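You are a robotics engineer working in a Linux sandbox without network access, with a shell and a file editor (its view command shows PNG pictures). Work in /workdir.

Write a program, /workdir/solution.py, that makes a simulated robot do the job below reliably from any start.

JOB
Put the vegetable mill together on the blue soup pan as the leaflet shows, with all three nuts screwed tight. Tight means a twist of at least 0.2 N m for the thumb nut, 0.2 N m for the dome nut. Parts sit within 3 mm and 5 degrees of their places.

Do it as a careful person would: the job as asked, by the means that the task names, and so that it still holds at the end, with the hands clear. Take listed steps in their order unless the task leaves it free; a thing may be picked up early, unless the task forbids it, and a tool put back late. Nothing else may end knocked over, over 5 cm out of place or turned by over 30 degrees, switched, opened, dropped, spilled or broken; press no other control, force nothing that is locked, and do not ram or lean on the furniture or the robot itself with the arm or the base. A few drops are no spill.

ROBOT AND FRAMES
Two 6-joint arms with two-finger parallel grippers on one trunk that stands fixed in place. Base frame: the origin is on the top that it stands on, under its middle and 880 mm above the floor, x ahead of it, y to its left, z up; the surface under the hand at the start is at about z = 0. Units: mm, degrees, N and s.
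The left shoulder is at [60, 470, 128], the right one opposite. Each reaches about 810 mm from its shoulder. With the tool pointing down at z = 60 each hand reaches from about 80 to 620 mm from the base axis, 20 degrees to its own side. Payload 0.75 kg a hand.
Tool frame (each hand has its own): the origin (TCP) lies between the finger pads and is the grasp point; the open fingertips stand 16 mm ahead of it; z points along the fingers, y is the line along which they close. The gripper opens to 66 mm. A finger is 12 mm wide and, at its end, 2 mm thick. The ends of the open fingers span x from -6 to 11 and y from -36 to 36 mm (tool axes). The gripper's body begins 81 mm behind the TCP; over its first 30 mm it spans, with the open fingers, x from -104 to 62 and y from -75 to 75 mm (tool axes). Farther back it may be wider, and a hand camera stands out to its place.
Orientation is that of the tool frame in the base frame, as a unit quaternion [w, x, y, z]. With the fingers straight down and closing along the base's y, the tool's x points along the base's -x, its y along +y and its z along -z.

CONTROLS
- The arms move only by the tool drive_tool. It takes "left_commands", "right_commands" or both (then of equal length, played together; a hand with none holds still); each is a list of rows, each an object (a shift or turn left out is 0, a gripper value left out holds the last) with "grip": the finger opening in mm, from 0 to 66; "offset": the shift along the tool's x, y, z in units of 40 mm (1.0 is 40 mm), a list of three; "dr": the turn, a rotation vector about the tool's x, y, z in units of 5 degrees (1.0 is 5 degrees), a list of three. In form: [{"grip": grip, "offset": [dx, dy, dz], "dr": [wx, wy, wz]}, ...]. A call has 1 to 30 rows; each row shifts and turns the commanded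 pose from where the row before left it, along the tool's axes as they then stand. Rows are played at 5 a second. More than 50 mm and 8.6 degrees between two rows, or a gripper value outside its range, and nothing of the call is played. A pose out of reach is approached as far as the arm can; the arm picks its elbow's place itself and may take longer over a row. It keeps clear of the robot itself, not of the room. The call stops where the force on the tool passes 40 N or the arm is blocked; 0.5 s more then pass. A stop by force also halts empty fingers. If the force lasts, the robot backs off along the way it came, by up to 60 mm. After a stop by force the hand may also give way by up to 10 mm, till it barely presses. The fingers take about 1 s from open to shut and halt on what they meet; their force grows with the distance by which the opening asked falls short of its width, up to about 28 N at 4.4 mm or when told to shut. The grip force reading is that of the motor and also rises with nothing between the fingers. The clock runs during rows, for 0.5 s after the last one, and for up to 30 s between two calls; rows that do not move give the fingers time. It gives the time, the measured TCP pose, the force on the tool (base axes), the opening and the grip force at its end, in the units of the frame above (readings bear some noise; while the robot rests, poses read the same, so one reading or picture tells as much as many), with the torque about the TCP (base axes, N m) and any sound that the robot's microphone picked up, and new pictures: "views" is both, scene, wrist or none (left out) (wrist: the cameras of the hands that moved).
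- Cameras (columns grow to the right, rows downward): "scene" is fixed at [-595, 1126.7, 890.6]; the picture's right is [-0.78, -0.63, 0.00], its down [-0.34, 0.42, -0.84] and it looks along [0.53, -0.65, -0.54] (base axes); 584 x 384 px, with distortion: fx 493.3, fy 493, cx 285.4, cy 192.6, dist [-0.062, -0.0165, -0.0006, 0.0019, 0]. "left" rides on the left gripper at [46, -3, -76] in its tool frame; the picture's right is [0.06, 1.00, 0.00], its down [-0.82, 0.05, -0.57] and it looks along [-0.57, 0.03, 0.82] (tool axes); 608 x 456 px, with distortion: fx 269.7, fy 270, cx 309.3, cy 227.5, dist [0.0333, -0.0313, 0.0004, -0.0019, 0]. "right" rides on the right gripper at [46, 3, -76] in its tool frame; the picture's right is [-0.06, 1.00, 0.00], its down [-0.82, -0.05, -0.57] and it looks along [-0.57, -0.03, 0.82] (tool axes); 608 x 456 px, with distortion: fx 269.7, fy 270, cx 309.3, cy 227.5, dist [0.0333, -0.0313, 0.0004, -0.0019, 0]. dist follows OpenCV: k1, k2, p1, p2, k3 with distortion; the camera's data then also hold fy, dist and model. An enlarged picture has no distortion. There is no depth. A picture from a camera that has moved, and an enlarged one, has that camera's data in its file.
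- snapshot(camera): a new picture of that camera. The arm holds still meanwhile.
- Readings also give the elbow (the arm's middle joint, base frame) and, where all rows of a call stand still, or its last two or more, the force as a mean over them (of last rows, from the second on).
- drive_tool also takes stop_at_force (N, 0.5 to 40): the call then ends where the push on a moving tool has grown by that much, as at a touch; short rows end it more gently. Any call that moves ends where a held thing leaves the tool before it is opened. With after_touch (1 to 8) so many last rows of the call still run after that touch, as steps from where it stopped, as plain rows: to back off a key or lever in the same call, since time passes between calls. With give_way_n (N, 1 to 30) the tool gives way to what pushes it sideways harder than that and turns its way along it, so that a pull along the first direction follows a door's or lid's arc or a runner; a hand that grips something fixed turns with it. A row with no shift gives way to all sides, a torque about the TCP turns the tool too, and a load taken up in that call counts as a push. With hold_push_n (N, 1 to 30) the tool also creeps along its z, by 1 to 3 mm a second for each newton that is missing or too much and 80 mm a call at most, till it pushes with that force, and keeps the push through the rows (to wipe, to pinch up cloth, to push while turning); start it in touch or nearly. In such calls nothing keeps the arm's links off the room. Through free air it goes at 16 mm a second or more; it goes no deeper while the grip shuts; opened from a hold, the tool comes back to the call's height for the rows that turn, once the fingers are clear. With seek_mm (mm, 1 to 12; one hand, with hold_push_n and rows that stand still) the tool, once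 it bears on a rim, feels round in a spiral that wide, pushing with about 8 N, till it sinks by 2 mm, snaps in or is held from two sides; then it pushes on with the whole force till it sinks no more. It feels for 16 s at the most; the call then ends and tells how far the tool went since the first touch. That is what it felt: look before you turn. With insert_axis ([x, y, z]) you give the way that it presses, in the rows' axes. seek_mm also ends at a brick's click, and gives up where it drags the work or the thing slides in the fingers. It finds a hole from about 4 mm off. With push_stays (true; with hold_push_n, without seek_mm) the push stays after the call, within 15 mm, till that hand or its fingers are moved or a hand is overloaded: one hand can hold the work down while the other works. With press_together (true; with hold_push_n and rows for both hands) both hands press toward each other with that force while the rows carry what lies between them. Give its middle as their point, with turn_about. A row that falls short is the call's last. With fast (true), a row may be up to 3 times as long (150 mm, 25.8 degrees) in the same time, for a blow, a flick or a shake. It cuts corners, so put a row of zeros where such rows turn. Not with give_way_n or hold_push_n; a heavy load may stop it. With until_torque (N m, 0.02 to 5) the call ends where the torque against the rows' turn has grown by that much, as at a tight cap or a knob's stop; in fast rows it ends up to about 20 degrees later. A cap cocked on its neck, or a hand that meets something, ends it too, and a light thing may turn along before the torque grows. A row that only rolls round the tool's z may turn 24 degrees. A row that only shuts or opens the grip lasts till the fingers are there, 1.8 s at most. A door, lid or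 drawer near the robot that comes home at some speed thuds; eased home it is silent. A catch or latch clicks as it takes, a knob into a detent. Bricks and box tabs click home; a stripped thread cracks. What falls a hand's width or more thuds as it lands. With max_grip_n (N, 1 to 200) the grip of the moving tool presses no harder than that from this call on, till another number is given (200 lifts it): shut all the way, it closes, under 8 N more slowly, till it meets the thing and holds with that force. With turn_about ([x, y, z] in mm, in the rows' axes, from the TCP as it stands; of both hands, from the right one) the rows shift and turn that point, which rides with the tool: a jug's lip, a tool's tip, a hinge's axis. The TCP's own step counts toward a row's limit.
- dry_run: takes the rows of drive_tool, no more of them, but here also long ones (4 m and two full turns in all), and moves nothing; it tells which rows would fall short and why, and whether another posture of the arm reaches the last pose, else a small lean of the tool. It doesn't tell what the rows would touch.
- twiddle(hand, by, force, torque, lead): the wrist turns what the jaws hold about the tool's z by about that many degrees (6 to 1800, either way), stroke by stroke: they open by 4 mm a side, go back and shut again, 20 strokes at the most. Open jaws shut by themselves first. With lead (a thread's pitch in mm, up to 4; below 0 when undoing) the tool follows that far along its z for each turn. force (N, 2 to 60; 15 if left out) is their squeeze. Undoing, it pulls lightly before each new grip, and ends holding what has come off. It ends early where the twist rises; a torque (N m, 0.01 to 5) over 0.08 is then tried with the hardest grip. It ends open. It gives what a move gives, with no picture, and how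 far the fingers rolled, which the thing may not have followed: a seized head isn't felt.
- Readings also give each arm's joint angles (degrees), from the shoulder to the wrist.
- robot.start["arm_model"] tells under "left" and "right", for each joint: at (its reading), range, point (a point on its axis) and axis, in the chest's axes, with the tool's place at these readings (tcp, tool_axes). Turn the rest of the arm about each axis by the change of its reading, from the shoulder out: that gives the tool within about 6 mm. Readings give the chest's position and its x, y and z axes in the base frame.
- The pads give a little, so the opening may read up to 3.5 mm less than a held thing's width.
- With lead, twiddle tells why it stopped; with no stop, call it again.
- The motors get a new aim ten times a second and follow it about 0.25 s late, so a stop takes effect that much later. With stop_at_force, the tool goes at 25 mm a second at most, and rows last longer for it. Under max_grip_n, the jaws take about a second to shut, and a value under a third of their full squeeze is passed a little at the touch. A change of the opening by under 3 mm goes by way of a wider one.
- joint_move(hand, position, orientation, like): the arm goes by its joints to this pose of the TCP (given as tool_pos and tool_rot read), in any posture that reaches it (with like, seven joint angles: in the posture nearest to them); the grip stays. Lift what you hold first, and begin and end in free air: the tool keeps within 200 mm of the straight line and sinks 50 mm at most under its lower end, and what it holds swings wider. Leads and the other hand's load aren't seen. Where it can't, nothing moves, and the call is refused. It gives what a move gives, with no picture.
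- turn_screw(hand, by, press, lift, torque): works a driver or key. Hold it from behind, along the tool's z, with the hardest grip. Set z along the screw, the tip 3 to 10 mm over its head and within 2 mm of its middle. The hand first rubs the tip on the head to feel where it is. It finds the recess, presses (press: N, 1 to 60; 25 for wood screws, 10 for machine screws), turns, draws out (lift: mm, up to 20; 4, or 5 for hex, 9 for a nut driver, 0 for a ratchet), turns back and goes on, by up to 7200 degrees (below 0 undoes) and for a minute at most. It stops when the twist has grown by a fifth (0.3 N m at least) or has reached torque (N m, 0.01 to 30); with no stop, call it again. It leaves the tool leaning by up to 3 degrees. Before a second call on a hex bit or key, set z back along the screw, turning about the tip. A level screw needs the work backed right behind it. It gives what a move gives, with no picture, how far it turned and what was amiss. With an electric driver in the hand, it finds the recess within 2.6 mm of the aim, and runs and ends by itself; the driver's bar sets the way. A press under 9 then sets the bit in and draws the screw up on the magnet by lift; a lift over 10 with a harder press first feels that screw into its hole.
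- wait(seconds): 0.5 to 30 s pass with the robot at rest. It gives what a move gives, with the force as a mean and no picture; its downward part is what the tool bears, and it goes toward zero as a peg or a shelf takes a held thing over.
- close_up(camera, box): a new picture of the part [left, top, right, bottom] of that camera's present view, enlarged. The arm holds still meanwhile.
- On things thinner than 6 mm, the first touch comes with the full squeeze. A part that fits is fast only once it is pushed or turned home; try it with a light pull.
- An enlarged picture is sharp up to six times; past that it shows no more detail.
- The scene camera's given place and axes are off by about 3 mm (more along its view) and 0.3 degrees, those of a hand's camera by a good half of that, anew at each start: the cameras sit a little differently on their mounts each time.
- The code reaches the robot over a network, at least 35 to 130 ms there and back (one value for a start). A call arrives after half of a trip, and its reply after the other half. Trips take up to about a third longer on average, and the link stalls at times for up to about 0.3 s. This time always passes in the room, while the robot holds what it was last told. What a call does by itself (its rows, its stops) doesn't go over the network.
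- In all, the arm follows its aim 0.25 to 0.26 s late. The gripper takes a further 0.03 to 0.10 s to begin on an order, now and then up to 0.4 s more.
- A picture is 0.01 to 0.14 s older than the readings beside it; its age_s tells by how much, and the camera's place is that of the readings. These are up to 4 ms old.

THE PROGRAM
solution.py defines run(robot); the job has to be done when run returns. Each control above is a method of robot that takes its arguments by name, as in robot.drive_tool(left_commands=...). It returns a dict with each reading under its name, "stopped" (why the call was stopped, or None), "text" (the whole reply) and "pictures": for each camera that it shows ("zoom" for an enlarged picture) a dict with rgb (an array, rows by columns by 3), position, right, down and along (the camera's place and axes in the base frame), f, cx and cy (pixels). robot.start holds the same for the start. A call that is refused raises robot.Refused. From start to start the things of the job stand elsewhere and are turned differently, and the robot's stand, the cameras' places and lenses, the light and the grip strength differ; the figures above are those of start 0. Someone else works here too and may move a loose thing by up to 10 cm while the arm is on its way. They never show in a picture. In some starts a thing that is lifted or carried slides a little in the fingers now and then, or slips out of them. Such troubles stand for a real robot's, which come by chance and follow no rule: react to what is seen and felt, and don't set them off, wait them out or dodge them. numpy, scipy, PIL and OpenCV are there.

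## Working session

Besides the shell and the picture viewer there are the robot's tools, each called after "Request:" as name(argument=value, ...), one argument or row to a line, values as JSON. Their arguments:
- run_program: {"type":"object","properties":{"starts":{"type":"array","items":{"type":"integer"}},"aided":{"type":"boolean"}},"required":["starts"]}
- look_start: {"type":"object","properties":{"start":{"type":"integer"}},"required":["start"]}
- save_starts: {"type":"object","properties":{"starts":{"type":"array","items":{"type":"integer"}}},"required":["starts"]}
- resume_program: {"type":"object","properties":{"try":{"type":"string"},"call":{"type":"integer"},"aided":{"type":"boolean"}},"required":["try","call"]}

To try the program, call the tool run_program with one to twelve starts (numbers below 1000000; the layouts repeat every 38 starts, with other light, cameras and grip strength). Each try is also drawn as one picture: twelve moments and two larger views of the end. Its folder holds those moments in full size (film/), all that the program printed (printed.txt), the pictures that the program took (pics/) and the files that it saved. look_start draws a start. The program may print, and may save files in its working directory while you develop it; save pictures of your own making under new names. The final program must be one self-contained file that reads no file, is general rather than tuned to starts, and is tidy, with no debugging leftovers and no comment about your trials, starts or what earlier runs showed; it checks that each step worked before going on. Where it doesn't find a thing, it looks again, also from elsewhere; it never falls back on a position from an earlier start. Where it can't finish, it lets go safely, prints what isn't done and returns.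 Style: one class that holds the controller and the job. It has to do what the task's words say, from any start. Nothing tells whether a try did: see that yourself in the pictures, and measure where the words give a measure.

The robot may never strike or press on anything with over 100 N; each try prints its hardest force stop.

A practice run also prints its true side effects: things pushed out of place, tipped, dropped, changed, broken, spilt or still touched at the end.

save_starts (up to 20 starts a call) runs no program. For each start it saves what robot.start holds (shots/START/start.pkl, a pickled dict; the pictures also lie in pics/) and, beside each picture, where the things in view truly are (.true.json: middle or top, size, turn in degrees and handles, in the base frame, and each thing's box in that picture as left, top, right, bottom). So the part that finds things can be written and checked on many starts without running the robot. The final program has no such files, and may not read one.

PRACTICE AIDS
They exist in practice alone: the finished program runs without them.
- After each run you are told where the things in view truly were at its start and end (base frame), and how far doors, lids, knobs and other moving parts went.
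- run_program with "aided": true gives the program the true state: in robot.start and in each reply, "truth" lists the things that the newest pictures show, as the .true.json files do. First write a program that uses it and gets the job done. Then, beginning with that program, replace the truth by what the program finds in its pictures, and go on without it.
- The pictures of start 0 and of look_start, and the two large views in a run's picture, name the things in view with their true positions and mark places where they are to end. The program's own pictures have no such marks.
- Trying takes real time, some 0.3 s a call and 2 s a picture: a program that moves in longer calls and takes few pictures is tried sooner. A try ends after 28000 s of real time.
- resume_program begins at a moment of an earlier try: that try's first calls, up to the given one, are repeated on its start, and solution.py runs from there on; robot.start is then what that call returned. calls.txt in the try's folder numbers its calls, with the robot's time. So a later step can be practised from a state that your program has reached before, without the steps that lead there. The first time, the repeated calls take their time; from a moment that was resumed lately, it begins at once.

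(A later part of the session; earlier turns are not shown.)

View /workdir/v/s1.png

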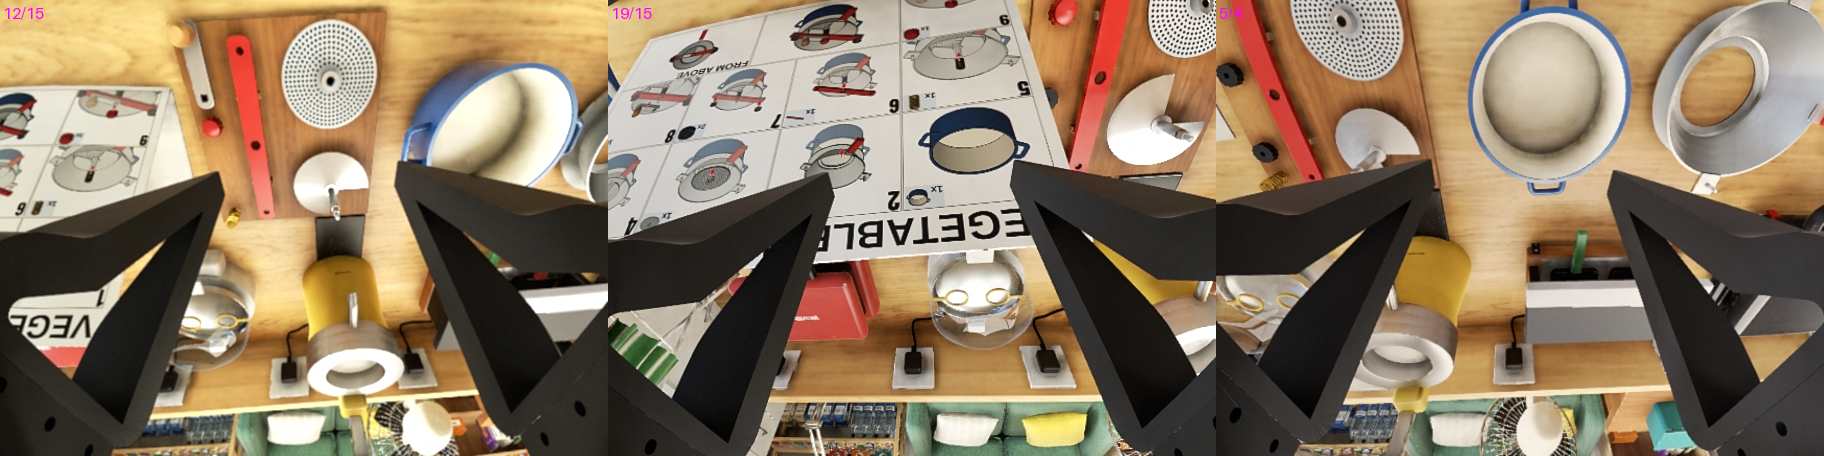

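```bash
cd /workdir; ls; wc -l src/*.py; cat src/a_geometry.py src/b_shapes.py
```

```text
__pycache__
armfit.py
ba.py
ba0.pkl
ba1.pkl
ba2.py
ck
ctl.py
dev.py
dims.json
est.py
fine.py
geo.py
grid.py
kin.py
lay.py
ov.py
parts.py
pics
plan.py
rep.sh
rig.py
runs
sheet.py
shots
show.py
solution.py
src
start0
t_cal.py
t_cue.py
t_det.py
t_est.py
t_grip.py
t_one.py
t_st.py
t_sur.py
v
vis.py
xp.py
  154 src/a_geometry.py
  165 src/b_shapes.py
  224 src/c_vision.py
  221 src/d_control.py
  207 src/e_looking.py
  971 total
"""Put the vegetable mill together on the soup pan.

The hand cameras find the parts by colour and fit their outlines. One Kalman filter holds the poses of all
parts together with the errors of both arms, so every picture improves both. Each part is picked, looked at in
the fingers, lowered by feel and checked on its seat; what one hand cannot bring all the way is handed over
by way of the counter. Lengths are in mm; poses are 4 x 4 matrices.
"""
import copy
from types import SimpleNamespace

import cv2
import numpy as np
from numpy import degrees as deg, radians as rad
from numpy.linalg import inv, norm
from scipy.spatial import ConvexHull
from scipy.spatial.transform import Rotation


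# ---------------------------------------------------------------- poses

def ry(angle):
    c, s = np.cos(angle), np.sin(angle)
    return np.array([[c, 0, s], [0, 1, 0], [-s, 0, c]])


def rz(angle):
    c, s = np.cos(angle), np.sin(angle)
    return np.array([[c, -s, 0], [s, c, 0], [0, 0, 1]])


def frame(position=(0, 0, 0), rotation=np.eye(3)):
    pose = np.eye(4)
    pose[:3, :3], pose[:3, 3] = rotation, position
    return pose


def upright(x=0, y=0, z=0, yaw=0):
    return frame((x, y, z), rz(rad(yaw)))


def step(change):
    """The pose of a shift and a rotation vector."""
    return frame(change[:3], cv2.Rodrigues(np.array(change[3:], float))[0])


def gap(a, b):
    """The step that leads from pose a to pose b, in a's axes."""
    return np.r_[(b[:3, 3] - a[:3, 3]) @ a[:3, :3], Rotation.from_matrix(a[:3, :3].T @ b[:3, :3]).as_rotvec()]


def carry(pose, points):
    return np.asarray(points, float) @ pose[:3, :3].T + pose[:3, 3]


def lifted(pose, height):
    return upright(z=height) @ pose


def backed(tool, distance):
    return tool @ upright(z=-distance)


def yaw_of(pose):
    return deg(np.arctan2(pose[1, 0], pose[0, 0]))


def tilt_of(pose):
    return deg(np.arccos(np.clip(pose[2, 2], -1, 1)))


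def wrapped(angle, period=360):
    return (angle + period / 2) % period - period / 2


def spread(across, height, tilt, yaw):
    """Standard deviations of a pose, from mm and degrees."""
    return np.r_[across, across, height, rad([tilt, tilt, yaw])]


# ---------------------------------------------------------------- arms

SHOULDER = {'left': np.array([60, 470, 128.]), 'right': np.array([60, -470, 128.])}
OTHER = {'left': 'right', 'right': 'left'}
UPPER_ARM, FOREARM, HAND_LENGTH, ELBOW_CRANK = 305.94, 300., 200., np.arctan2(60, 300)
JOINT_MIN, JOINT_MAX = rad([-170, -100, 20, -170, 5, -172]), rad([170, 68, 174, 170, 123, 172])
JOINT_STIFFNESS = np.array([75, 76, 145, 32, 38, 14.])
JOINT_STICTION = rad([.15, 1., .52, .16, .28, .15])
DOWN = frame(rotation=np.diag([-1., 1, -1]))


def elbow_at(hand, joints):
    return SHOULDER[hand] + rz(joints[0]) @ ry(joints[1] + ELBOW_CRANK)[:, 2] * UPPER_ARM


def forward(hand, joints):
    forearm = rz(joints[0]) @ ry(joints[1] + joints[2])
    tool = forearm @ rz(joints[3]) @ ry(joints[4]) @ rz(joints[5])
    return frame(elbow_at(hand, joints) + forearm[:, 2] * FOREARM + tool[:, 2] * HAND_LENGTH, tool)


def jacobian(hand, joints):
    tool, elbow, base = forward(hand, joints), elbow_at(hand, joints), rz(joints[0])
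    forearm = base @ ry(joints[1] + joints[2])
    axes = np.array([base[:, 2], base[:, 1], base[:, 1], forearm[:, 2], forearm @ rz(joints[3])[:, 1], tool[:3, 2]])
    pivots = np.array([SHOULDER[hand]] * 2 + [elbow] + [elbow + forearm[:, 2] * FOREARM] * 3)
    return np.c_[np.cross(axes, tool[:3, 3] - pivots), axes].T


def to_wrist(hand, tool):
    return tool[:3, 3] - tool[:3, 2] * HAND_LENGTH - SHOULDER[hand]


def inverse(hand, tool):
    wrist = to_wrist(hand, tool)
    swing, length = np.arctan2(wrist[1], wrist[0]), norm(wrist)
    bend = np.arccos(np.clip((length ** 2 - UPPER_ARM ** 2 - FOREARM ** 2) / (2 * UPPER_ARM * FOREARM), -1, 1))
    lean = np.arccos(wrist[2] / length) - np.arctan2(FOREARM * np.sin(bend), UPPER_ARM + FOREARM * np.cos(bend))
    rest = (rz(swing) @ ry(lean + bend)).T @ tool[:3, :3]
    return np.array([swing, lean - ELBOW_CRANK, bend + ELBOW_CRANK, np.arctan2(rest[1, 2], rest[0, 2]),
                     np.arccos(np.clip(rest[2, 2], -1, 1)), np.arctan2(rest[2, 1], -rest[2, 0])])


def strain(hand, tool):
    """What a tool pose costs the arm: 0 at ease, more near its limits, infinite beyond them."""
    length = norm(to_wrist(hand, tool))
    if not 150 < length < 599:
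        return np.inf
    joints = inverse(hand, tool)
    spare = deg(np.minimum(joints - JOINT_MIN, JOINT_MAX - joints))[[0, 1, 3, 4, 5]].min()
    return np.inf if spare < 7 else (max(0, length - 560) / 25) ** 2 + (max(0, 20 - spare) / 10) ** 2


def raised(hand, joints, height):
    """The posture with the tool lifted to that height, drawn in where the arm is too short for it."""
    tool = forward(hand, joints)
    wrist = to_wrist(hand, tool)
    high = wrist + [0, 0, max(0, height - tool[2, 3])]
    high[:2] *= min(1, np.sqrt(max(max(585, norm(wrist)) ** 2 - high[2] ** 2, 1e4)) / norm(high[:2]))
    return np.clip(inverse(hand, frame(high - wrist) @ tool), JOINT_MIN, JOINT_MAX)


def through(postures, pace):
    """Postures along a chain of them, so close that no part of the hand moves much more than pace."""
    path = []
    for a, b in zip(postures, postures[1:]):
        count = int(np.ceil((np.abs(b - a) * [550, 550, 400, 250, 250, 120]).max() / pace - .01))
        path += list(np.linspace(a, b, count + 1)[1:])
    return path or [postures[-1]]


def read_pose(reply, hand):
    return frame(reply[hand + '_tool_pos'], Rotation.from_quat(np.roll(reply[hand + '_tool_rot'], -1)).as_matrix())


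# ---------------------------------------------------------------- shapes
# An edge is an array of points with their tangents. A tube (end, radius, end, radius, samples) shows two edges
# that depend on the eye. Skins (cone bands) and blocks (convex, as planes) hide what lies behind them.

def curve(points):
    tangents = points[2:] - points[:-2]
    return np.c_[points[1:-1], tangents / norm(tangents, axis=1, keepdims=True)]


def ring(radius, z, count, x=0, span=(0, 360), flute=0, rise=0):
    share = (np.arange(-1, count + 1) + .5) / count
    angle = rad(span[0] + share * (span[1] - span[0]))
    radius = radius - flute * np.cos(12 * angle)
    return curve(np.c_[x + radius * np.cos(angle), radius * np.sin(angle), z + rise * share])


def line(a, b, count):
    return curve(np.linspace(a, b, count + 2))


def oblong(x0, x1, y0, y1, z, along_x, along_y, corner=0):
    return np.vstack([line((x0 + corner, y, z), (x1 - corner, y, z), along_x) for y in (y0, y1)]
                     + [line((x, y0 + corner, z), (x, y1 - corner, z), along_y) for x in (x0, x1)])


def post(r0, z0, r1, z1, count, x=0):
    return (x, 0, z0), r0, (x, 0, z1), r1, count


def flanks(eye, a, ra, b, rb, count):
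    a, b = np.array(a, float), np.array(b, float)
    axis = (b - a) / norm(b - a)
    height = (eye - a) @ axis
    out = eye - a - height * axis
    cosine = (ra + (rb - ra) * height / norm(b - a)) / (norm(out) + 1e-6)
    if abs(cosine) > .95:
        return np.zeros((0, 6))
    sides = [(cosine * out + s * np.sqrt(1 - cosine ** 2) * np.cross(axis, out)) / norm(out) for s in (1, -1)]
    return np.vstack([line(a + ra * side, b + rb * side, count) for side in sides])


def lathe(*profile, x=0):
    return [(x, *a, b[0], b[1] + 1e-3) for a, b in zip(profile, profile[1:])]


def box(x0, x1, y0, y1, z0, z1, shrink=.3):
    return np.c_[np.r_[-np.eye(3), np.eye(3)], np.array([-x0, -y0, -z0, x1, y1, z1]) - shrink]


def hull(points, grow=0):
    planes = ConvexHull(points).equations
    return np.c_[planes[:, :3], grow - planes[:, 3]]


def shape(edges, tubes=(), skins=(), blocks=(), filling=()):
    """A thing's model; its cloud is a thin set of points on it for keeping clear of it."""
    edges = np.vstack(edges)
    cloud = np.vstack([edges, *filling, *(flanks(np.array([900, 700, 0.]), *tube) for tube in tubes)])[:, :3]
    cloud = cloud[np.unique(np.floor(cloud / 6), axis=0, return_index=True)[1]]
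    return SimpleNamespace(edges=edges, tubes=tubes, skins=np.array(skins, float), blocks=blocks, cloud=cloud)


def hidden(points, eye, model):
    """Which points the model hides from the eye."""
    distance = norm(eye - points, axis=1, keepdims=True)
    ray = (eye - points) / distance
    points, result = points + ray, np.zeros(len(points), bool)
    with np.errstate(all='ignore'):
        if len(model.skins):
            centre, r0, z0, r1, z1 = model.skins.T
            x, y, z = points[:, :1] - centre, points[:, 1:2], points[:, 2:] - z0
            radius, growth = r0 + (r1 - r0) / (z1 - z0) * z, (r1 - r0) / (z1 - z0) * ray[:, 2:]
            a = ray[:, :1] ** 2 + ray[:, 1:2] ** 2 - growth ** 2
            b = x * ray[:, :1] + y * ray[:, 1:2] - radius * growth
            root = np.sqrt(b * b - a * (x * x + y * y - radius ** 2))
            for way in ((root - b) / a, (-root - b) / a):
                share = (z + way * ray[:, 2:]) / (z1 - z0)
                result |= ((way > 0) & (way < distance) & (share >= 0) & (share <= 1)).any(1)
        for planes in model.blocks:
            slope = ray @ planes[:, :3].T
            way = (planes[:, 3] - points @ planes[:, :3].T) / slope
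            enter, leave = np.where(slope < 0, way, 0).max(1), np.where(slope >= 0, way, 1e9).min(1)
            result |= np.maximum(enter, 0) < np.minimum(leave, distance[:, 0])
    return result


def fingers(opening):
    """The fingers as the hand's camera sees them, in the tool frame."""
    edges, blocks = [], []
    for side in (1, -1):
        tip = np.array([(7.3, .2, 16.5), (-1.4, 0, 16.5), (-22, 5, -52), (7.3, 2, 16.5), (19, 22, -40),
                        (19, 4, -37), (-22, 24, -55), (-25, 6, -60)])
        root = np.array([(x, y, z) for y in (3.5, 27)
                         for x, z in ((19, -36), (25, -40), (27, -47), (20, -58), (-20, -60), (-20, -75), (10, -75))])
        tip, root = [(points + [0, opening / 2, 0]) * [1, side, 1] for points in (tip, root)]
        edges += [line(tip[0], tip[1], 6), line(tip[1], tip[2], 24), line(tip[3], .3 * tip[3] + .7 * tip[4], 16)]
        blocks += [hull(tip, 2), hull(root, 1.7)]
    return shape(edges, blocks=blocks)


def gripper(opening):
    """The room that the gripper takes, as blocks in the tool frame."""
    finger = np.array([(x, opening / 2 + y, z) for z, xs, thick in ((16, (-4, 9), 2.5), (-45, (-22, 27), 25),
                                                                    (-81, (-22, 22), 28))
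                       for x in xs for y in (0, thick)])
    return [hull(finger), hull(finger * [1, -1, 1]), box(-30, 30, -75, 75, -110, -81), box(30, 64, -14, 14, -97, -73),
            box(-104, -30, -24, 24, -140, -81), box(-35, 35, -35, 35, -235, -110)]


# Each part has its origin at its foot, on its axis; that of the crank is under its square hole.
BOTH = (1, -1)
STUD, KNOB = 108, 66.5
PAGE = np.array([[1, 0, 0], [0, .5, -.866], [0, .866, .5]])
SHAPES = {
    'pan': shape(
        [ring(87.8, 85, 120), ring(82.7, 85, 120), ring(83.4, 6, 60)],
        [post(83.2, 10, 86.7, 75, 14)] + [((s * 108.8, -15, 68.6), 4.2, (s * 108.8, 15, 68.6), 4.2, 12) for s in BOTH]
        + [((s * 90, t * 23, 67.7), 4.2, (s * 106, t * 20, 67.6), 4.2, 6) for s in BOTH for t in BOTH],
        lathe((0, 3), (80.2, 3), (83, 83.5), (87.2, 83.5), (82.2, 0)),
        filling=[ring(85, z, 60) for z in (30, 58)]),
    'bowl': shape(
        [ring(98.1, 70, 120), ring(94.8, 70, 120), ring(49.8, 2.9, 80), ring(61.1, 11.9, 60), ring(92.2, 14.7, 80)]
        + [oblong(x, x + 30, -13.9, 13.9, 74.1, 10, 10) for x in (93, -123)]
        + [ring(2.2, 94, 6, s * STUD) for s in BOTH] + [oblong(-11, 11, -184.4, -113, z, 4, 16, 5) for z in (72.6, 61)],
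        [post(2.8, 77, 2.8, 92, 6, s * STUD) for s in BOTH],
        lathe((50.3, 0), (50.3, 2.6), (61.4, 2.6), (61.6, 11.6), (95.1, 69.7), (97.6, 69.7), (64.1, 14.4), (91.7, 14.4))
        + [skin for s in BOTH for skin in lathe((2.6, 73), (2.6, 92), x=s * STUD)],
        [box(x, x + 30, -13.9, 13.9, 70, 74.1) for x in (93, -123)] + [box(-11, 11, -184.4, -113, 61, 72.6)],
        [ring(61 + .587 * (z - 12), z, 60) for z in (26, 41, 56)]),
    'board': shape([oblong(-137.5, 137.5, -125, 125, z, 40, 40, 4) for z in (9, 0)],
                   blocks=[box(-137.3, 137.3, -124.8, 124.8, 0, 8.8)]),
    'leaflet': shape(
        [oblong(-210, 210, 2, 308, 0, 40, 30) @ np.kron(np.eye(2), PAGE.T)],
        blocks=[hull([PAGE @ (x, y, z) for x in (-209, 209) for y in (1, 296) for z in (-.5, -3)])],
        filling=[line((x, -9, -15), (x, 162, 281), 17) for x in range(-210, 211, 20)]
        + [line((x, 0, 0), (x, 193, 0), 12) for x in (-210, 210)]),
    'disc': shape([ring(60, 3, 100), ring(11.1, 18, 30), ring(4.2, 18, 20)], [post(11.1, 4, 11.1, 17, 6)],
                  lathe((59.5, 0), (59.5, 2.5), (10.8, 2.5), (10.8, 17.5), (0, 17.5))),
    'paddle': shape(
        [ring(10.8, 25.5, 24), ring(5.5, 78.4, 16), ring(2.1, 100.5, 6), ring(56, 3.6, 70, span=(-90, -360), rise=20.8),
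         line((0, -14, 3.6), (0, -56, 3.6), 10), line((14, 0, 24.4), (56, 0, 24.4), 10)]
        + [line((s * 3.7, t * 3.7, 79.5), (s * 3.7, t * 3.7, 89), 4) for s in BOTH for t in BOTH],
        [post(5.5, 27.5, 5.5, 78.4, 16), post(2.9, 90, 2.9, 98, 5)],
        lathe((10.5, 25.2), (5.2, 25.2), (5.2, 78.1), (0, 78.1), (2.5, 89), (2.5, 99), (0, 99)),
        [box(-3.7, 3.7, -3.7, 3.7, 70, 89)], [ring(30, 22, 16), ring(4, 0, 4)]),
    'spring': shape([ring(8.9, 38.3, 24), ring(7.2, 38.6, 24), ring(8.9, 3, 24)], [post(8.9, 1, 8.9, 39, 16)],
                    lathe((7, 0), (8.5, 0), (8.5, 36))),
    'bar': shape([oblong(-122, 122, -12.9, 12.9, z, 40, 5, 7) for z in (7.7, .3)] + [ring(6.1, 8, 24)]
                 + [ring(3.6, 8, 16, s * STUD) for s in BOTH], blocks=[box(-122, 122, -12.9, 12.9, .5, 7.5)]),
    'nut': shape([ring(13, z, 48, flute=.45) for z in (16, 5.1)] + [ring(3.1, 16, 16)],
                 skins=lathe((12.5, 5.1), (12.5, 15.7), (0, 15.7))),
    'crank': shape(
        [oblong(-4, 4, -4, 4, 11.1, 5, 5), ring(7.8, 11.1, 12, KNOB), ring(11.4, 44.2, 16, KNOB), ring(7.1, 50, 14, KNOB)]
        + [line((0, s * 10.5, z), (KNOB, s * 10.5, z), 20) for s in BOTH for z in (11.1, 0)]
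        + [ring(10.5, z, 10, x, span) for z in (11.1, 0) for x, span in ((-1.8, (90, 270)), (68, (-90, 90)))],
        [post(7.8, 11.1, 11.4, 30, 8, KNOB), post(11.4, 30, 11.4, 44.2, 4, KNOB)],
        lathe((7.5, 11.1), (11.1, 30), (11.1, 44.2), (6.8, 49.7), (0, 49.7), x=KNOB)
        + [skin for x in (-1.8, 68) for skin in lathe((10.1, 0), (10.1, 10.8), (0, 10.8), x=x)],
        [box(0, KNOB, -10.5, 10.5, 0, 11.1)]),
    'dome': shape([ring(12.5, 2.7, 48, flute=.4), ring(12.4, 15.8, 36), ring(11, 19.6, 36)], [post(12.8, 4, 12.8, 14, 5)],
                  lathe((12, 2.7), (12, 14.8), (10.7, 19.3), (0, 19.3))),
}
SHAPES['nut 1'] = SHAPES['nut 2'] = SHAPES.pop('nut')
```

```bash
cd /workdir; cat src/c_vision.py src/d_control.py
```

```text
# ---------------------------------------------------------------- pictures

def camera_pose(picture):
    u, _, v = np.linalg.svd(np.array([picture['right'], picture['down'], picture['along']], float).T)
    return frame(picture['position'], u @ v)


def view_of(picture, hand):
    """A picture with its lens, made ready for finding edges."""
    rgb = picture['rgb'].astype(np.float32)
    return SimpleNamespace(
        hand=hand, rgb=rgb, size=np.array(rgb.shape[1::-1]), smooth=cv2.GaussianBlur(np.sqrt(rgb + 12) * 22, (0, 0), .7),
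        focal=np.array([picture['f'], picture.get('fy', picture['f'])]), centre=np.array([picture['cx'], picture['cy']]),
        lens=picture.get('dist', np.zeros(5)), fields={}, colours=None, fits={})


def pixels(view, points):
    """Where points, given in the camera's axes, lie in the picture."""
    depth = np.maximum(points[..., 2], 1)
    x, y = points[..., 0] / depth, points[..., 1] / depth
    square, (k1, k2, p1, p2, k3) = np.minimum(x * x + y * y, 2.4), view.lens
    gain = 1 + square * (k1 + square * (k2 + square * k3))
    return view.centre + view.focal * np.stack([x * gain + 2 * p1 * x * y + p2 * (square + 2 * x * x),
                                                y * gain + 2 * p2 * x * y + p1 * (square + 2 * y * y)], -1)


def in_picture(view, points):
    spots = pixels(view, points)
    return (points[..., 2] > 20) & (spots > 4).all(-1) & (spots < view.size - 5).all(-1)


def edge_field(view, blur):
    """The direction of the picture's edges, as a blurred field of doubled angles."""
    if blur not in view.fields:
        gx, gy = cv2.Sobel(view.smooth, -1, 1, 0, scale=1 / 8), cv2.Sobel(view.smooth, -1, 0, 1, scale=1 / 8)
        xx, yy, xy = (gx * gx).sum(2), (gy * gy).sum(2), (gx * gy).sum(2)
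        view.fields[blur] = cv2.GaussianBlur(np.dstack([xx - yy, 2 * xy]) / (xx + yy + 100)[..., None], (0, 0), blur)
    return view.fields[blur]


def edges_across(view, spots, normals, reach, count=5):
    """Offsets and strengths (0 to 1) of the strongest edges along each normal."""
    offsets = np.arange(-reach - 2, reach + 2.1, .5)
    profile = 0
    for aside in (-1.5, 0, 1.5):
        grid = ((spots + aside * normals[:, ::-1] * [-1, 1])[:, None] + offsets[:, None] * normals[:, None]).astype('f4')
        profile += cv2.remap(view.smooth, grid, None, cv2.INTER_CUBIC, borderMode=cv2.BORDER_REPLICATE) / 3
    slope = norm(profile[:, 2:] - profile[:, :-2], axis=2)
    a, b, c = slope[:, :-2], slope[:, 1:-1], slope[:, 2:]
    peaks = np.where((b > a) & (b >= c), b * b / (b * b + 64), 0)
    places = offsets[2:-2] + .25 * (a - c) / np.minimum(a - 2 * b + c, -1e-6)
    best = np.argsort(-peaks, 1)[:, :count]
    return np.take_along_axis(places, best, 1), np.take_along_axis(peaks, best, 1)


def fit_outline(view, pose, covariance, outline, rng):
    """Lay a thing's outline on the picture's edges, from its expected pose in the camera's axes.

    The search runs over steps in units of the prior: at random first, then by weighted least squares. It gives
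    the share of the outline that lies on edges, and what the picture tells of the pose in information form."""
    values, vectors = np.linalg.eigh(covariance)
    unit = vectors * np.sqrt(np.maximum(values, 1e-12))

    def sampled(guess, most):
        there = pose @ step(unit @ guess)
        samples = outline(there)
        samples = samples[rng.permutation(len(samples))[:most]]
        if len(samples) < 10:
            return None
        points, spots = samples[:, :3], pixels(view, carry(there, samples[:, :3]))
        flow = np.stack([(pixels(view, carry(there, points + .05 * axis)) - spots) / .05 for axis in np.eye(3)], -1)
        normals = np.einsum('nij,nj->ni', flow, samples[:, 3:])[:, ::-1] * [1, -1]
        normals /= norm(normals, axis=1, keepdims=True) + 1e-9
        flow = np.concatenate([flow, np.cross(points[:, None], flow)], 2) @ unit
        return SimpleNamespace(spots=spots, normals=normals, across=np.einsum('ni,nij->nj', normals, flow),
                               slack=np.hypot(.6, .2 * view.focal[0] / carry(there, points)[:, 2]), guess=guess)

    def scatter(count, size):
        return rng.normal(size=(count, 6)) @ np.linalg.cholesky(inv(4 * np.eye(6) + 4 * motion / size ** 2)).T

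    def climb(guesses, score, sizes):
        for size in sizes:
            best = guesses[np.argsort(.01 * (guesses ** 2).sum(1) - score(guesses, size))[:30]]
            guesses = np.vstack([best, best[rng.integers(0, 30, 450)] + scatter(450, 1.3 * size)])
        return guesses[0]

    def on_field(guesses, size):
        spots = np.rint(s.spots + (guesses @ s.across.T)[..., None] * s.normals).astype(int).clip(0, view.size - 1)
        doubled = np.c_[s.normals[:, 0] ** 2 - s.normals[:, 1] ** 2, 2 * s.normals.prod(1)]
        return (edge_field(view, size)[spots[..., 1], spots[..., 0]] * doubled).sum(2).mean(1) * 2 * size

    def on_edges(guesses, size):
        grid = np.arange(-reach - 3, reach + 3.1, .25)
        table = (strengths[..., None] * np.exp(-((offsets[..., None] - grid) / size) ** 2 / 2)).max(1)
        cells = np.rint(((guesses - s.guess) @ s.across.T - grid[0]) * 4).astype(int).clip(0, len(grid) - 1)
        return table[np.arange(len(table)), cells].mean(1)

    if not (s := sampled(np.zeros(6), 220)):
        return None
    motion = 2 * s.across.T @ s.across / len(s.spots)
    width = np.sqrt(np.trace(motion))
    guesses = np.vstack([s.guess, 1.2 * rng.normal(size=(int(np.clip(200 * width, 1200, 5000)), 6))])
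    if width > 4:
        sizes = [size for size in (8, 6, 6, 4, 4, 3, 3, 2, 2) if size < max(width / 1.5, 2.1)]
        if not (s := sampled(climb(guesses, on_field, sizes), 220)):
            return None
        guesses = np.vstack([s.guess, s.guess + scatter(1200, 6)])
    reach = int(np.clip(2.5 * width, 4, 9) + s.slack.mean())
    offsets, strengths = edges_across(view, s.spots, s.normals, reach)
    if not (s := sampled(climb(guesses, on_edges, s.slack.mean() * np.array([2, 1.6, 1.3, 1, 1, 1])), 1000)):
        return None
    offsets, strengths = edges_across(view, s.spots, s.normals, int(3 * s.slack.mean() + 2), 4)
    guess = change = s.guess * 0
    for _ in range(8):
        guess = guess + 1.3 * change
        misses = offsets - (s.across @ guess)[:, None]
        hits = strengths * np.exp(-(misses / s.slack[:, None]) ** 2 / 2)
        weights = hits / (hits.sum(1, keepdims=True) + .15) / s.slack[:, None] ** 2 * min(2, 6 / np.sqrt(len(hits)))
        information, pull = (s.across.T * weights.sum(1)) @ s.across, s.across.T @ (weights * misses).sum(1)
        change = np.linalg.solve(information + np.eye(6), pull - s.guess - guess)
    guess, back = s.guess + guess, inv(unit)
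    return SimpleNamespace(information=back.T @ information @ back, vector=back.T @ (pull + information @ guess),
                           quality=hits.max(1).mean(), count=len(hits), surprise=norm(guess), width=width)


def colour_maps(view, mask):
    """How far each pixel is of each colour, from -1 to 1, and 0 where the fingers hide the view."""
    red, green, blue = np.log(cv2.GaussianBlur(view.rgb, (0, 0), 1) + 8).transpose(2, 0, 1)
    light = np.log(view.rgb.mean(2) + 8)
    grain = np.sqrt(cv2.GaussianBlur((light - cv2.GaussianBlur(light, (0, 0), 2)) ** 2, (0, 0), 2.5))
    cool = (.28 - red + blue) / .16
    brown = red - 1.3 * green
    wood = np.median(brown[(cool < 0) & (mask > 0)]) if ((cool < 0) & (mask > 0)).any() else 0
    maps = {'red': (red - green - .7 * (green - blue) - .2) / .15,
            'blue': cv2.dilate((blue - red - .04) / .16, np.ones((5, 5))),
            'grey': np.minimum(np.minimum(cool, (red - blue + .35) / .1), (green - 4.4) / .2),
            'black': np.minimum(cool + .5, (5.05 - red) / .25), 'brown': (brown - wood - .08) / .08,
            'brass': (green - blue - .5 * (red - green) - .42) / .15, 'dotted': (grain - .05) / .03}
    return {'any': mask, **{name: np.clip(values, -1, 1) * mask for name, values in maps.items()}}


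def dots(xs, ys, z):
    return np.array([(x, y, z) for x in np.atleast_1d(xs) for y in np.atleast_1d(ys)], float)


def circle(radius, z, count=16, **more):
    return ring(radius, z, count, **more)[:, :3]


def looks(turns, *cues, period=360, size=20, rest=(.5, .5)):
    """How a thing is told by colour. Each cue names a colour, points that have it and points that do not.
    rest says by how much (mm, degrees) it may be off lying flat on what bears it."""
    return SimpleNamespace(yaws=np.arange(turns) * period / turns, cues=cues, period=period, size=size, rest=rest)


LOOKS = {
    'pan': looks(30, ('blue', circle(85, 85, 24), circle(70, 85)), ('grey', circle(72, 85), circle(102, 85)),
                 ('blue', dots((-109, 109), (-14, 0, 14), 69), dots((-105, 105), (-38, 38), 69)), period=180, size=85),
    'bowl': looks(60, ('grey', circle(89, 64), np.r_[circle(108, 70, 6, span=(20, 160)), circle(108, 70, 6, span=(200, 340))]),
                  ('grey', dots((-116, 116), (-7, 7), 74), dots((-116, 116), (-25, 25), 74)),
                  ('red', dots(0, (-175, -160, -145, -130, -120), 72), dots((-24, 24), (-170, -130), 72)), size=95),
    'board': looks(45, *[('brown', dots(range(-120, 121, 30), s * 116, 9), dots(range(-120, 121, 30), s * 137, 9))
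                         for s in BOTH],
                   ('brown', dots((-128, 128), range(-110, 111, 44), 9), dots((-149, 149), range(-110, 111, 44), 9)),
                   period=180, size=125, rest=(.3, .2)),
    'leaflet': looks(72, *[('grey', inside @ PAGE.T, outside @ PAGE.T) for inside, outside in (
        (dots(range(-198, 0, 22), 14, 0), dots(range(-198, 0, 22), -14, 0)),
        (dots(-199, range(15, 200, 30), 0), dots(-226, range(15, 200, 30), 0)),
        (dots(-199, (15, 30), 0), dots(-226, (5, 20), 0)),
        (dots(range(-180, 0, 40), (70, 140), 0), dots(range(-180, 0, 40), -45, 0)))], size=60, rest=(1, .5)),
    'bar': looks(45, ('red', dots(range(-90, 91, 20), 0, 8), dots(range(-90, 91, 30), (-22, 22), 8)),
                 ('red', dots((-116, 116), (-6, 6), 8), dots((-132, 132), (-6, 6), 8)), period=180, size=60, rest=(10, 2)),
    'disc': looks(1, ('grey', circle(53, 3), circle(68, 3)), ('dotted', circle(36, 3), ()), size=55, rest=(3, 3)),
    'paddle': looks(36, ('grey', circle(48, 4, span=(-95, -355), rise=20), circle(65, 4, span=(-95, -355), rise=20)),
                    ('grey', np.r_[dots(-10, (-30, -45), 4), dots((30, 45), 10, 24)], circle(40, 12, 4, span=(-70, -20))),
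                    ('dotted', (), circle(36, 4, 8, span=(-95, -355), rise=20)), size=50, rest=(3, 5)),
    'crank': looks(36, ('grey', dots((10, 20, 30, 40), (-4, 4), 10), dots((0, 15, 30, 45), (-20, 20), 8)),
                   ('grey', dots((-8, 48), (-4, 4), 10), np.r_[dots(-22, (-4, 4), 8), dots(KNOB, 0, 30), dots(KNOB, 0, 46)]),
                   size=25, rest=(1, 2)),
    'dome': looks(1, ('red', circle(6, 18, 6), ()), ('red', (), circle(23, 10, 12))),
    'nut 1': looks(1, ('black', circle(8, 15, 6), ()), ('black', (), circle(22, 10, 12))),
    'spring': looks(1, ('brass', np.vstack([circle(4, z, 4) for z in (12, 22, 32)]), circle(24, 20, 12))),
}
LOOKS['nut 2'] = LOOKS['nut 1']


def proposals(view, eye, look, height):
    """The poses, standing at that height, at which the picture's colours suit the look best."""
    cell = 3 if look.size < 80 else 5
    half, rim = 460 // cell, 2 + int(max(norm(p[:2]) for cue in look.cues for p in (*cue[1], *cue[2])) / cell)
    axis = np.arange(-half - rim, half + rim + 1) * cell
    ground = np.stack(np.meshgrid(axis + eye[0, 3], axis + eye[1, 3], [0.], indexing='ij'), -1)[:, :, 0]
    levels, layers = {}, {}

    def layer(colour, z):
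        if z not in levels:
            points = carry(inv(eye), ground + [0, 0, z])
            near = (points[..., 2] > 20) & (norm(points, axis=2) < min(680, 1.9 * (eye[2, 3] - z)))
            levels[z] = np.where(near[..., None], pixels(view, points), -9).astype('f4')
        if (colour, z) not in layers:
            layers[colour, z] = cv2.remap(view.colours[colour], levels[z], None, cv2.INTER_LINEAR)
        return layers[colour, z]

    def mean(colour, points, yaw):
        total = np.zeros((2 * half + 1,) * 2, 'f4')
        for x, y, z in carry(upright(yaw=yaw), points):
            i, j = rim + round(x / cell), rim + round(y / cell)
            total += layer(colour, height + 6 * round(z / 6))[i:i + 2 * half + 1, j:j + 2 * half + 1]
        return total / len(points)

    found = []
    for yaw in look.yaws:
        cues = np.array([np.mean([sign * mean(colour, points, yaw) for sign, points in zip(BOTH, sets) if len(points)], 0)
                         for colour, *sets in look.cues])
        score = cv2.GaussianBlur((cues.min(0) + cues.mean(0)) / 2, (0, 0), .7)
        for i, j in np.argwhere((score == cv2.dilate(score, np.ones((9, 9)))) & (cues.min(0) > .12) & (score > .2)):
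            found.append((score[i, j], *ground[rim + i, rim + j, :2], yaw))
    kept = []
    for score, x, y, yaw in sorted(found, reverse=True):
        if all(np.hypot(x - u, y - v) > look.size or abs(wrapped(yaw - w, look.period)) > 50 for _, u, v, w in kept):
            kept.append((score, x, y, yaw))
    return [(score, upright(x, y, height, yaw)) for score, x, y, yaw in kept[:20]]


# ---------------------------------------------------------------- the robot

# An arm's unknown errors: joint zeros, the place and tilt of its base, sag under its weight, play that changes
# as it moves, and the place and tilt of its camera.
PLAY = rad([.08, .1, .1, .15, .15, .15])
ARM_ERRORS = np.r_[[.04] * 6, [6] * 3, [.004] * 3, [.008] * 4, PLAY, [1.7] * 3, [.003] * 3]
USUAL_SAG = rad([0, .15, .5, .2])
FITS, FITS_WELL, AGREES = .45, .6, .45


class Mill:
    """The controller and the job. Whatever goes wrong in a step raises RuntimeError, and the step is tried anew."""

    def __init__(self, robot):
        self.robot, self.rng = robot, np.random.default_rng(0)
        self.things, self.last_seen, self.done, self.mistakes = {}, {}, [], []
        sizes = {**{hand: len(ARM_ERRORS) for hand in SHOULDER}, **{name: 6 for name in SHAPES}}
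        self.slots = dict(zip(sizes, np.split(np.arange(sum(sizes.values())), np.cumsum(list(sizes.values())))))
        self.state = np.zeros(sum(sizes.values()))
        self.covariance = np.zeros((len(self.state),) * 2)
        self.arms = {}
        for hand in SHOULDER:
            tool, slots = read_pose(robot.start, hand), self.slots[hand]
            self.arms[hand] = SimpleNamespace(
                command=tool, joints=inverse(hand, tool), lag=np.zeros(6), in_step=True, parked=False, views=0,
                mount=inv(tool) @ camera_pose(robot.start['pictures'][hand]))
            self.state[slots[12:16]], self.covariance[slots, slots] = USUAL_SAG, ARM_ERRORS ** 2
        self.take_readings(robot.start)

    # ------------------------------------------------------------ driving the soft joints

    def call(self, control, **arguments):
        try:
            reply = getattr(self.robot, control)(**arguments)
        except self.robot.Refused as refusal:
            raise RuntimeError(f'{control} was refused') from refusal
        if 'left_tool_pos' in reply:
            self.take_readings(reply)
        return reply

    def take_readings(self, reply):
        for hand, arm in self.arms.items():
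            tool = read_pose(reply, hand)
            self.note_joints(hand, inverse(hand, tool))
            force, torque = np.array(reply[hand + '_contact_force']), np.array(reply[hand + '_torque'])
            wrench = np.r_[force / 1000, torque - np.cross(tool[:3, 2] * HAND_LENGTH, force / 1000)]
            arm.felt_lag = np.clip(-jacobian(hand, arm.joints).T @ wrench / JOINT_STIFFNESS, -JOINT_STICTION, JOINT_STICTION)
            arm.opening, arm.twist = reply[hand + '_opening'], -torque @ tool[:3, 2]

    def drive(self, hand, rows, **options):
        """Play rows. Tells whether the stop that was asked for came; any other stop is a trouble."""
        arm = self.arms[hand]
        for first in range(0, len(rows), 30):
            reply = self.call('drive_tool', **{hand + '_commands': rows[first:first + 30]}, **options)
            if reply['stopped'] or 'out of reach' in reply['text']:
                arm.command, arm.lag, arm.in_step = forward(hand, arm.joints), arm.felt_lag, False
                if 'torque grew' in str(reply['stopped']):
                    return True
                raise RuntimeError(reply['stopped'] or f'the {hand} hand fell short')
        return False

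    def command(self, hand, path, **options):
        """Lead the commanded pose through these postures, keeping book of how far each joint trails it."""
        arm, rows = self.arms[hand], []
        before, start = arm.joints, inverse(hand, arm.command)
        last, lag = start, arm.lag
        for joints in np.clip(path, JOINT_MIN, JOINT_MAX):
            whole = gap(arm.command, forward(hand, joints))
            count = int(np.ceil(max(1e-6, norm(whole[:3]) / 44, deg(norm(whole[3:])) / 7.5)))
            for posture in np.linspace(last, joints, count + 1)[1:]:
                change, arm.command = gap(arm.command, forward(hand, posture)), forward(hand, posture)
                rows.append({'offset': (change[:3] / 40).tolist(), 'dr': (deg(change[3:]) / 5).tolist()})
            lag, last = np.clip(lag + joints - last, -JOINT_STICTION, JOINT_STICTION), joints
        self.drive(hand, rows, **options)
        stuck = np.clip(arm.lag + last - start - (arm.joints - before), -JOINT_STICTION, JOINT_STICTION)
        arm.lag = np.where(np.abs(arm.joints - before) > rad(.3), lag, stuck)

    def follow(self, hand, path, **options):
        """Make the joints themselves pass these postures: the command runs ahead of them by sag and stiction."""
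        arm, commands = self.arms[hand], []
        lag, aim = arm.lag, arm.joints
        sag = inverse(hand, arm.command) - aim - lag
        for joints in path:
            way = np.sign(joints - aim) * (np.abs(joints - aim) > rad(.04))
            lag = np.where(way, way * np.maximum(lag * way, .85 * JOINT_STICTION), lag)
            aim = np.where(way, joints, aim)
            commands.append(aim + sag + lag)
        arm.parked = False
        self.command(hand, commands, **options)

    def glide(self, hand, tool, pace=12, **options):
        """Go straight to a true pose of the tool."""
        start = forward(hand, self.arms[hand].joints)
        change = gap(start, self.reading_for(hand, tool))
        count = int(max(1, np.ceil(norm(change[:3]) / pace), np.ceil(deg(norm(change[3:])) / 4)))
        path = [inverse(hand, start @ step(change * share)) for share in np.linspace(0, 1, count + 1)[1:]]
        if np.abs(np.diff([self.arms[hand].joints, *path], axis=0)).max() > 1:
            raise RuntimeError(f'the {hand} wrist would flip')
        self.follow(hand, path, **options)

    def settle(self, hand, tool, within=.7):
        for _ in range(4):
            now = self.tool(hand)
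            miss = now[:3, 3] - tool[:3, 3]
            if norm(miss[:2]) < within and abs(miss[2]) < 1.5 * within and deg(norm(gap(now, tool)[3:])) < .8 * within:
                break
            self.glide(hand, tool)

    def nudge(self, hand, shift):
        """Shift the command alone: in touch, this presses or eases."""
        joints = inverse(hand, self.arms[hand].command)
        self.command(hand, [joints + np.linalg.solve(jacobian(hand, joints), np.r_[shift, 0, 0, 0])])

    def roll(self, hand, angle, pace=22, rest=0, **options):
        """Turn the last joint alone by that many degrees; clockwise, seen from the wrist, above 0."""
        arm, count = self.arms[hand], max(1, int(np.ceil(abs(angle) / pace)))
        arm.command = arm.command @ upright(yaw=angle)
        arm.lag = np.r_[arm.lag[:5], np.sign(angle) * JOINT_STICTION[5]]
        return self.drive(hand, [{'dr': [0, 0, float(angle / count / 5)]}] * count + [{}] * rest, **options)

    def wrist_angle(self, hand):
        return deg(inverse(hand, self.arms[hand].command)[5])

    def grip(self, hand, opening):
        self.drive(hand, [{'grip': opening}, {}])

    def bring_in_step(self, hand):
        """After a stop the commanded pose is known only roughly; a move by the joints sets it anew."""
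        arm = self.arms[hand]
        if not arm.in_step:
            turn = np.roll(Rotation.from_matrix(arm.command[:3, :3]).as_quat(), 1)
            self.call('joint_move', hand=hand, position=arm.command[:3, 3].tolist(), orientation=turn.tolist())
            arm.lag, arm.in_step = arm.felt_lag, True

    # ------------------------------------------------------------ where everything is

    def note_joints(self, hand, joints):
        """A moving arm forgets its play."""
        arm, slots = self.arms[hand], self.slots[hand][16:22]
        way = np.abs(joints - arm.joints).sum()
        kept = np.exp(-way / .6 - min(.08, 8 * way))
        self.state[slots] *= kept
        self.covariance[slots] *= kept
        self.covariance[:, slots] *= kept
        self.covariance[slots, slots] += (1 - kept ** 2) * PLAY ** 2
        arm.joints, arm.levers = joints, jacobian(hand, joints)[2, 1:5]

    def tool(self, hand, joints=None, state=None):
        """The true pose of the tool at a reading of the joints."""
        arm, errors = self.arms[hand], (self.state if state is None else state)[self.slots[hand]]
        levers = arm.levers if joints is None else jacobian(hand, joints)[2, 1:5]
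        joints = (arm.joints if joints is None else joints) + errors[:6] + errors[16:22]
        joints[1:5] -= errors[12:16] * levers / [500, 300, 200, 200]
        return frame(SHOULDER[hand]) @ step(errors[6:12]) @ frame(-SHOULDER[hand]) @ forward(hand, joints)

    def reading_for(self, hand, tool):
        reading = tool
        for _ in range(5):
            reading = reading @ inv(self.tool(hand, inverse(hand, reading))) @ tool
        return reading

    def eye(self, hand, state=None):
        state = self.state if state is None else state
        return self.tool(hand, state=state) @ self.arms[hand].mount @ step(state[self.slots[hand][22:]])

    def pose(self, name, state=None):
        state = self.state if state is None else state
        if name is None:
            return np.eye(4)
        if name in SHOULDER:
            return self.tool(name, state=state)
        thing = self.things[name]
        return self.pose(thing.on, state) @ thing.pose @ step(state[self.slots[name]])

    def pose_in(self, base, name):
        return inv(self.pose(base)) @ self.pose(name)

    def bearers(self, name):
        """The thing, what it rides on, and so on."""
        return [] if name is None else [name] if name in SHOULDER else [name] + self.bearers(self.things[name].on)

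    def holder(self, name):
        return self.things[name].on if name in self.things and self.things[name].on in SHOULDER else None

    def put(self, name, on, pose, doubt):
        """Enter a thing anew, at this pose in the base frame, as riding on a part, on a hand or on nothing."""
        slots = self.slots[name]
        self.things[name] = SimpleNamespace(on=on, pose=inv(self.pose(on)) @ pose)
        self.state[slots] = self.covariance[slots] = self.covariance[:, slots] = 0
        self.loosen(name, doubt)

    def loosen(self, name, doubt):
        self.covariance[self.slots[name], self.slots[name]] += doubt ** 2

    def forget(self, name):
        self.last_seen[name] = self.pose(name)[:3, 3]
        del self.things[name]

    def beliefs(self):
        return self.state.copy(), self.covariance.copy(), dict(self.things)

    def believe(self, beliefs):
        self.state, self.covariance, self.things = map(copy.copy, beliefs)

    def sighting(self, hand, name):
        """The thing's pose in the camera's axes, and how that changes with the filter's state."""
        def seen(state):
            return inv(self.eye(hand, state)) @ self.pose(name, state)
        pose, slopes = seen(self.state), np.zeros((6, len(self.state)))
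        for slot in np.unique(np.concatenate([self.slots[each] for each in self.bearers(name) + [hand]])):
            change = inv(pose) @ seen(self.state + 1e-5 * (np.arange(len(self.state)) == slot))
            slopes[:, slot] = 1e5 * np.r_[change[:3, 3], change[2, 1], change[0, 2], change[1, 0]]
        return pose, slopes

    def learn(self, slopes, information, vector):
        shared = self.covariance @ slopes.T
        gain = shared @ inv(np.eye(6) + information @ slopes @ shared)
        self.state = self.state + gain @ vector
        covariance = self.covariance - gain @ information @ shared.T
        self.covariance = (covariance + covariance.T) / 2
```

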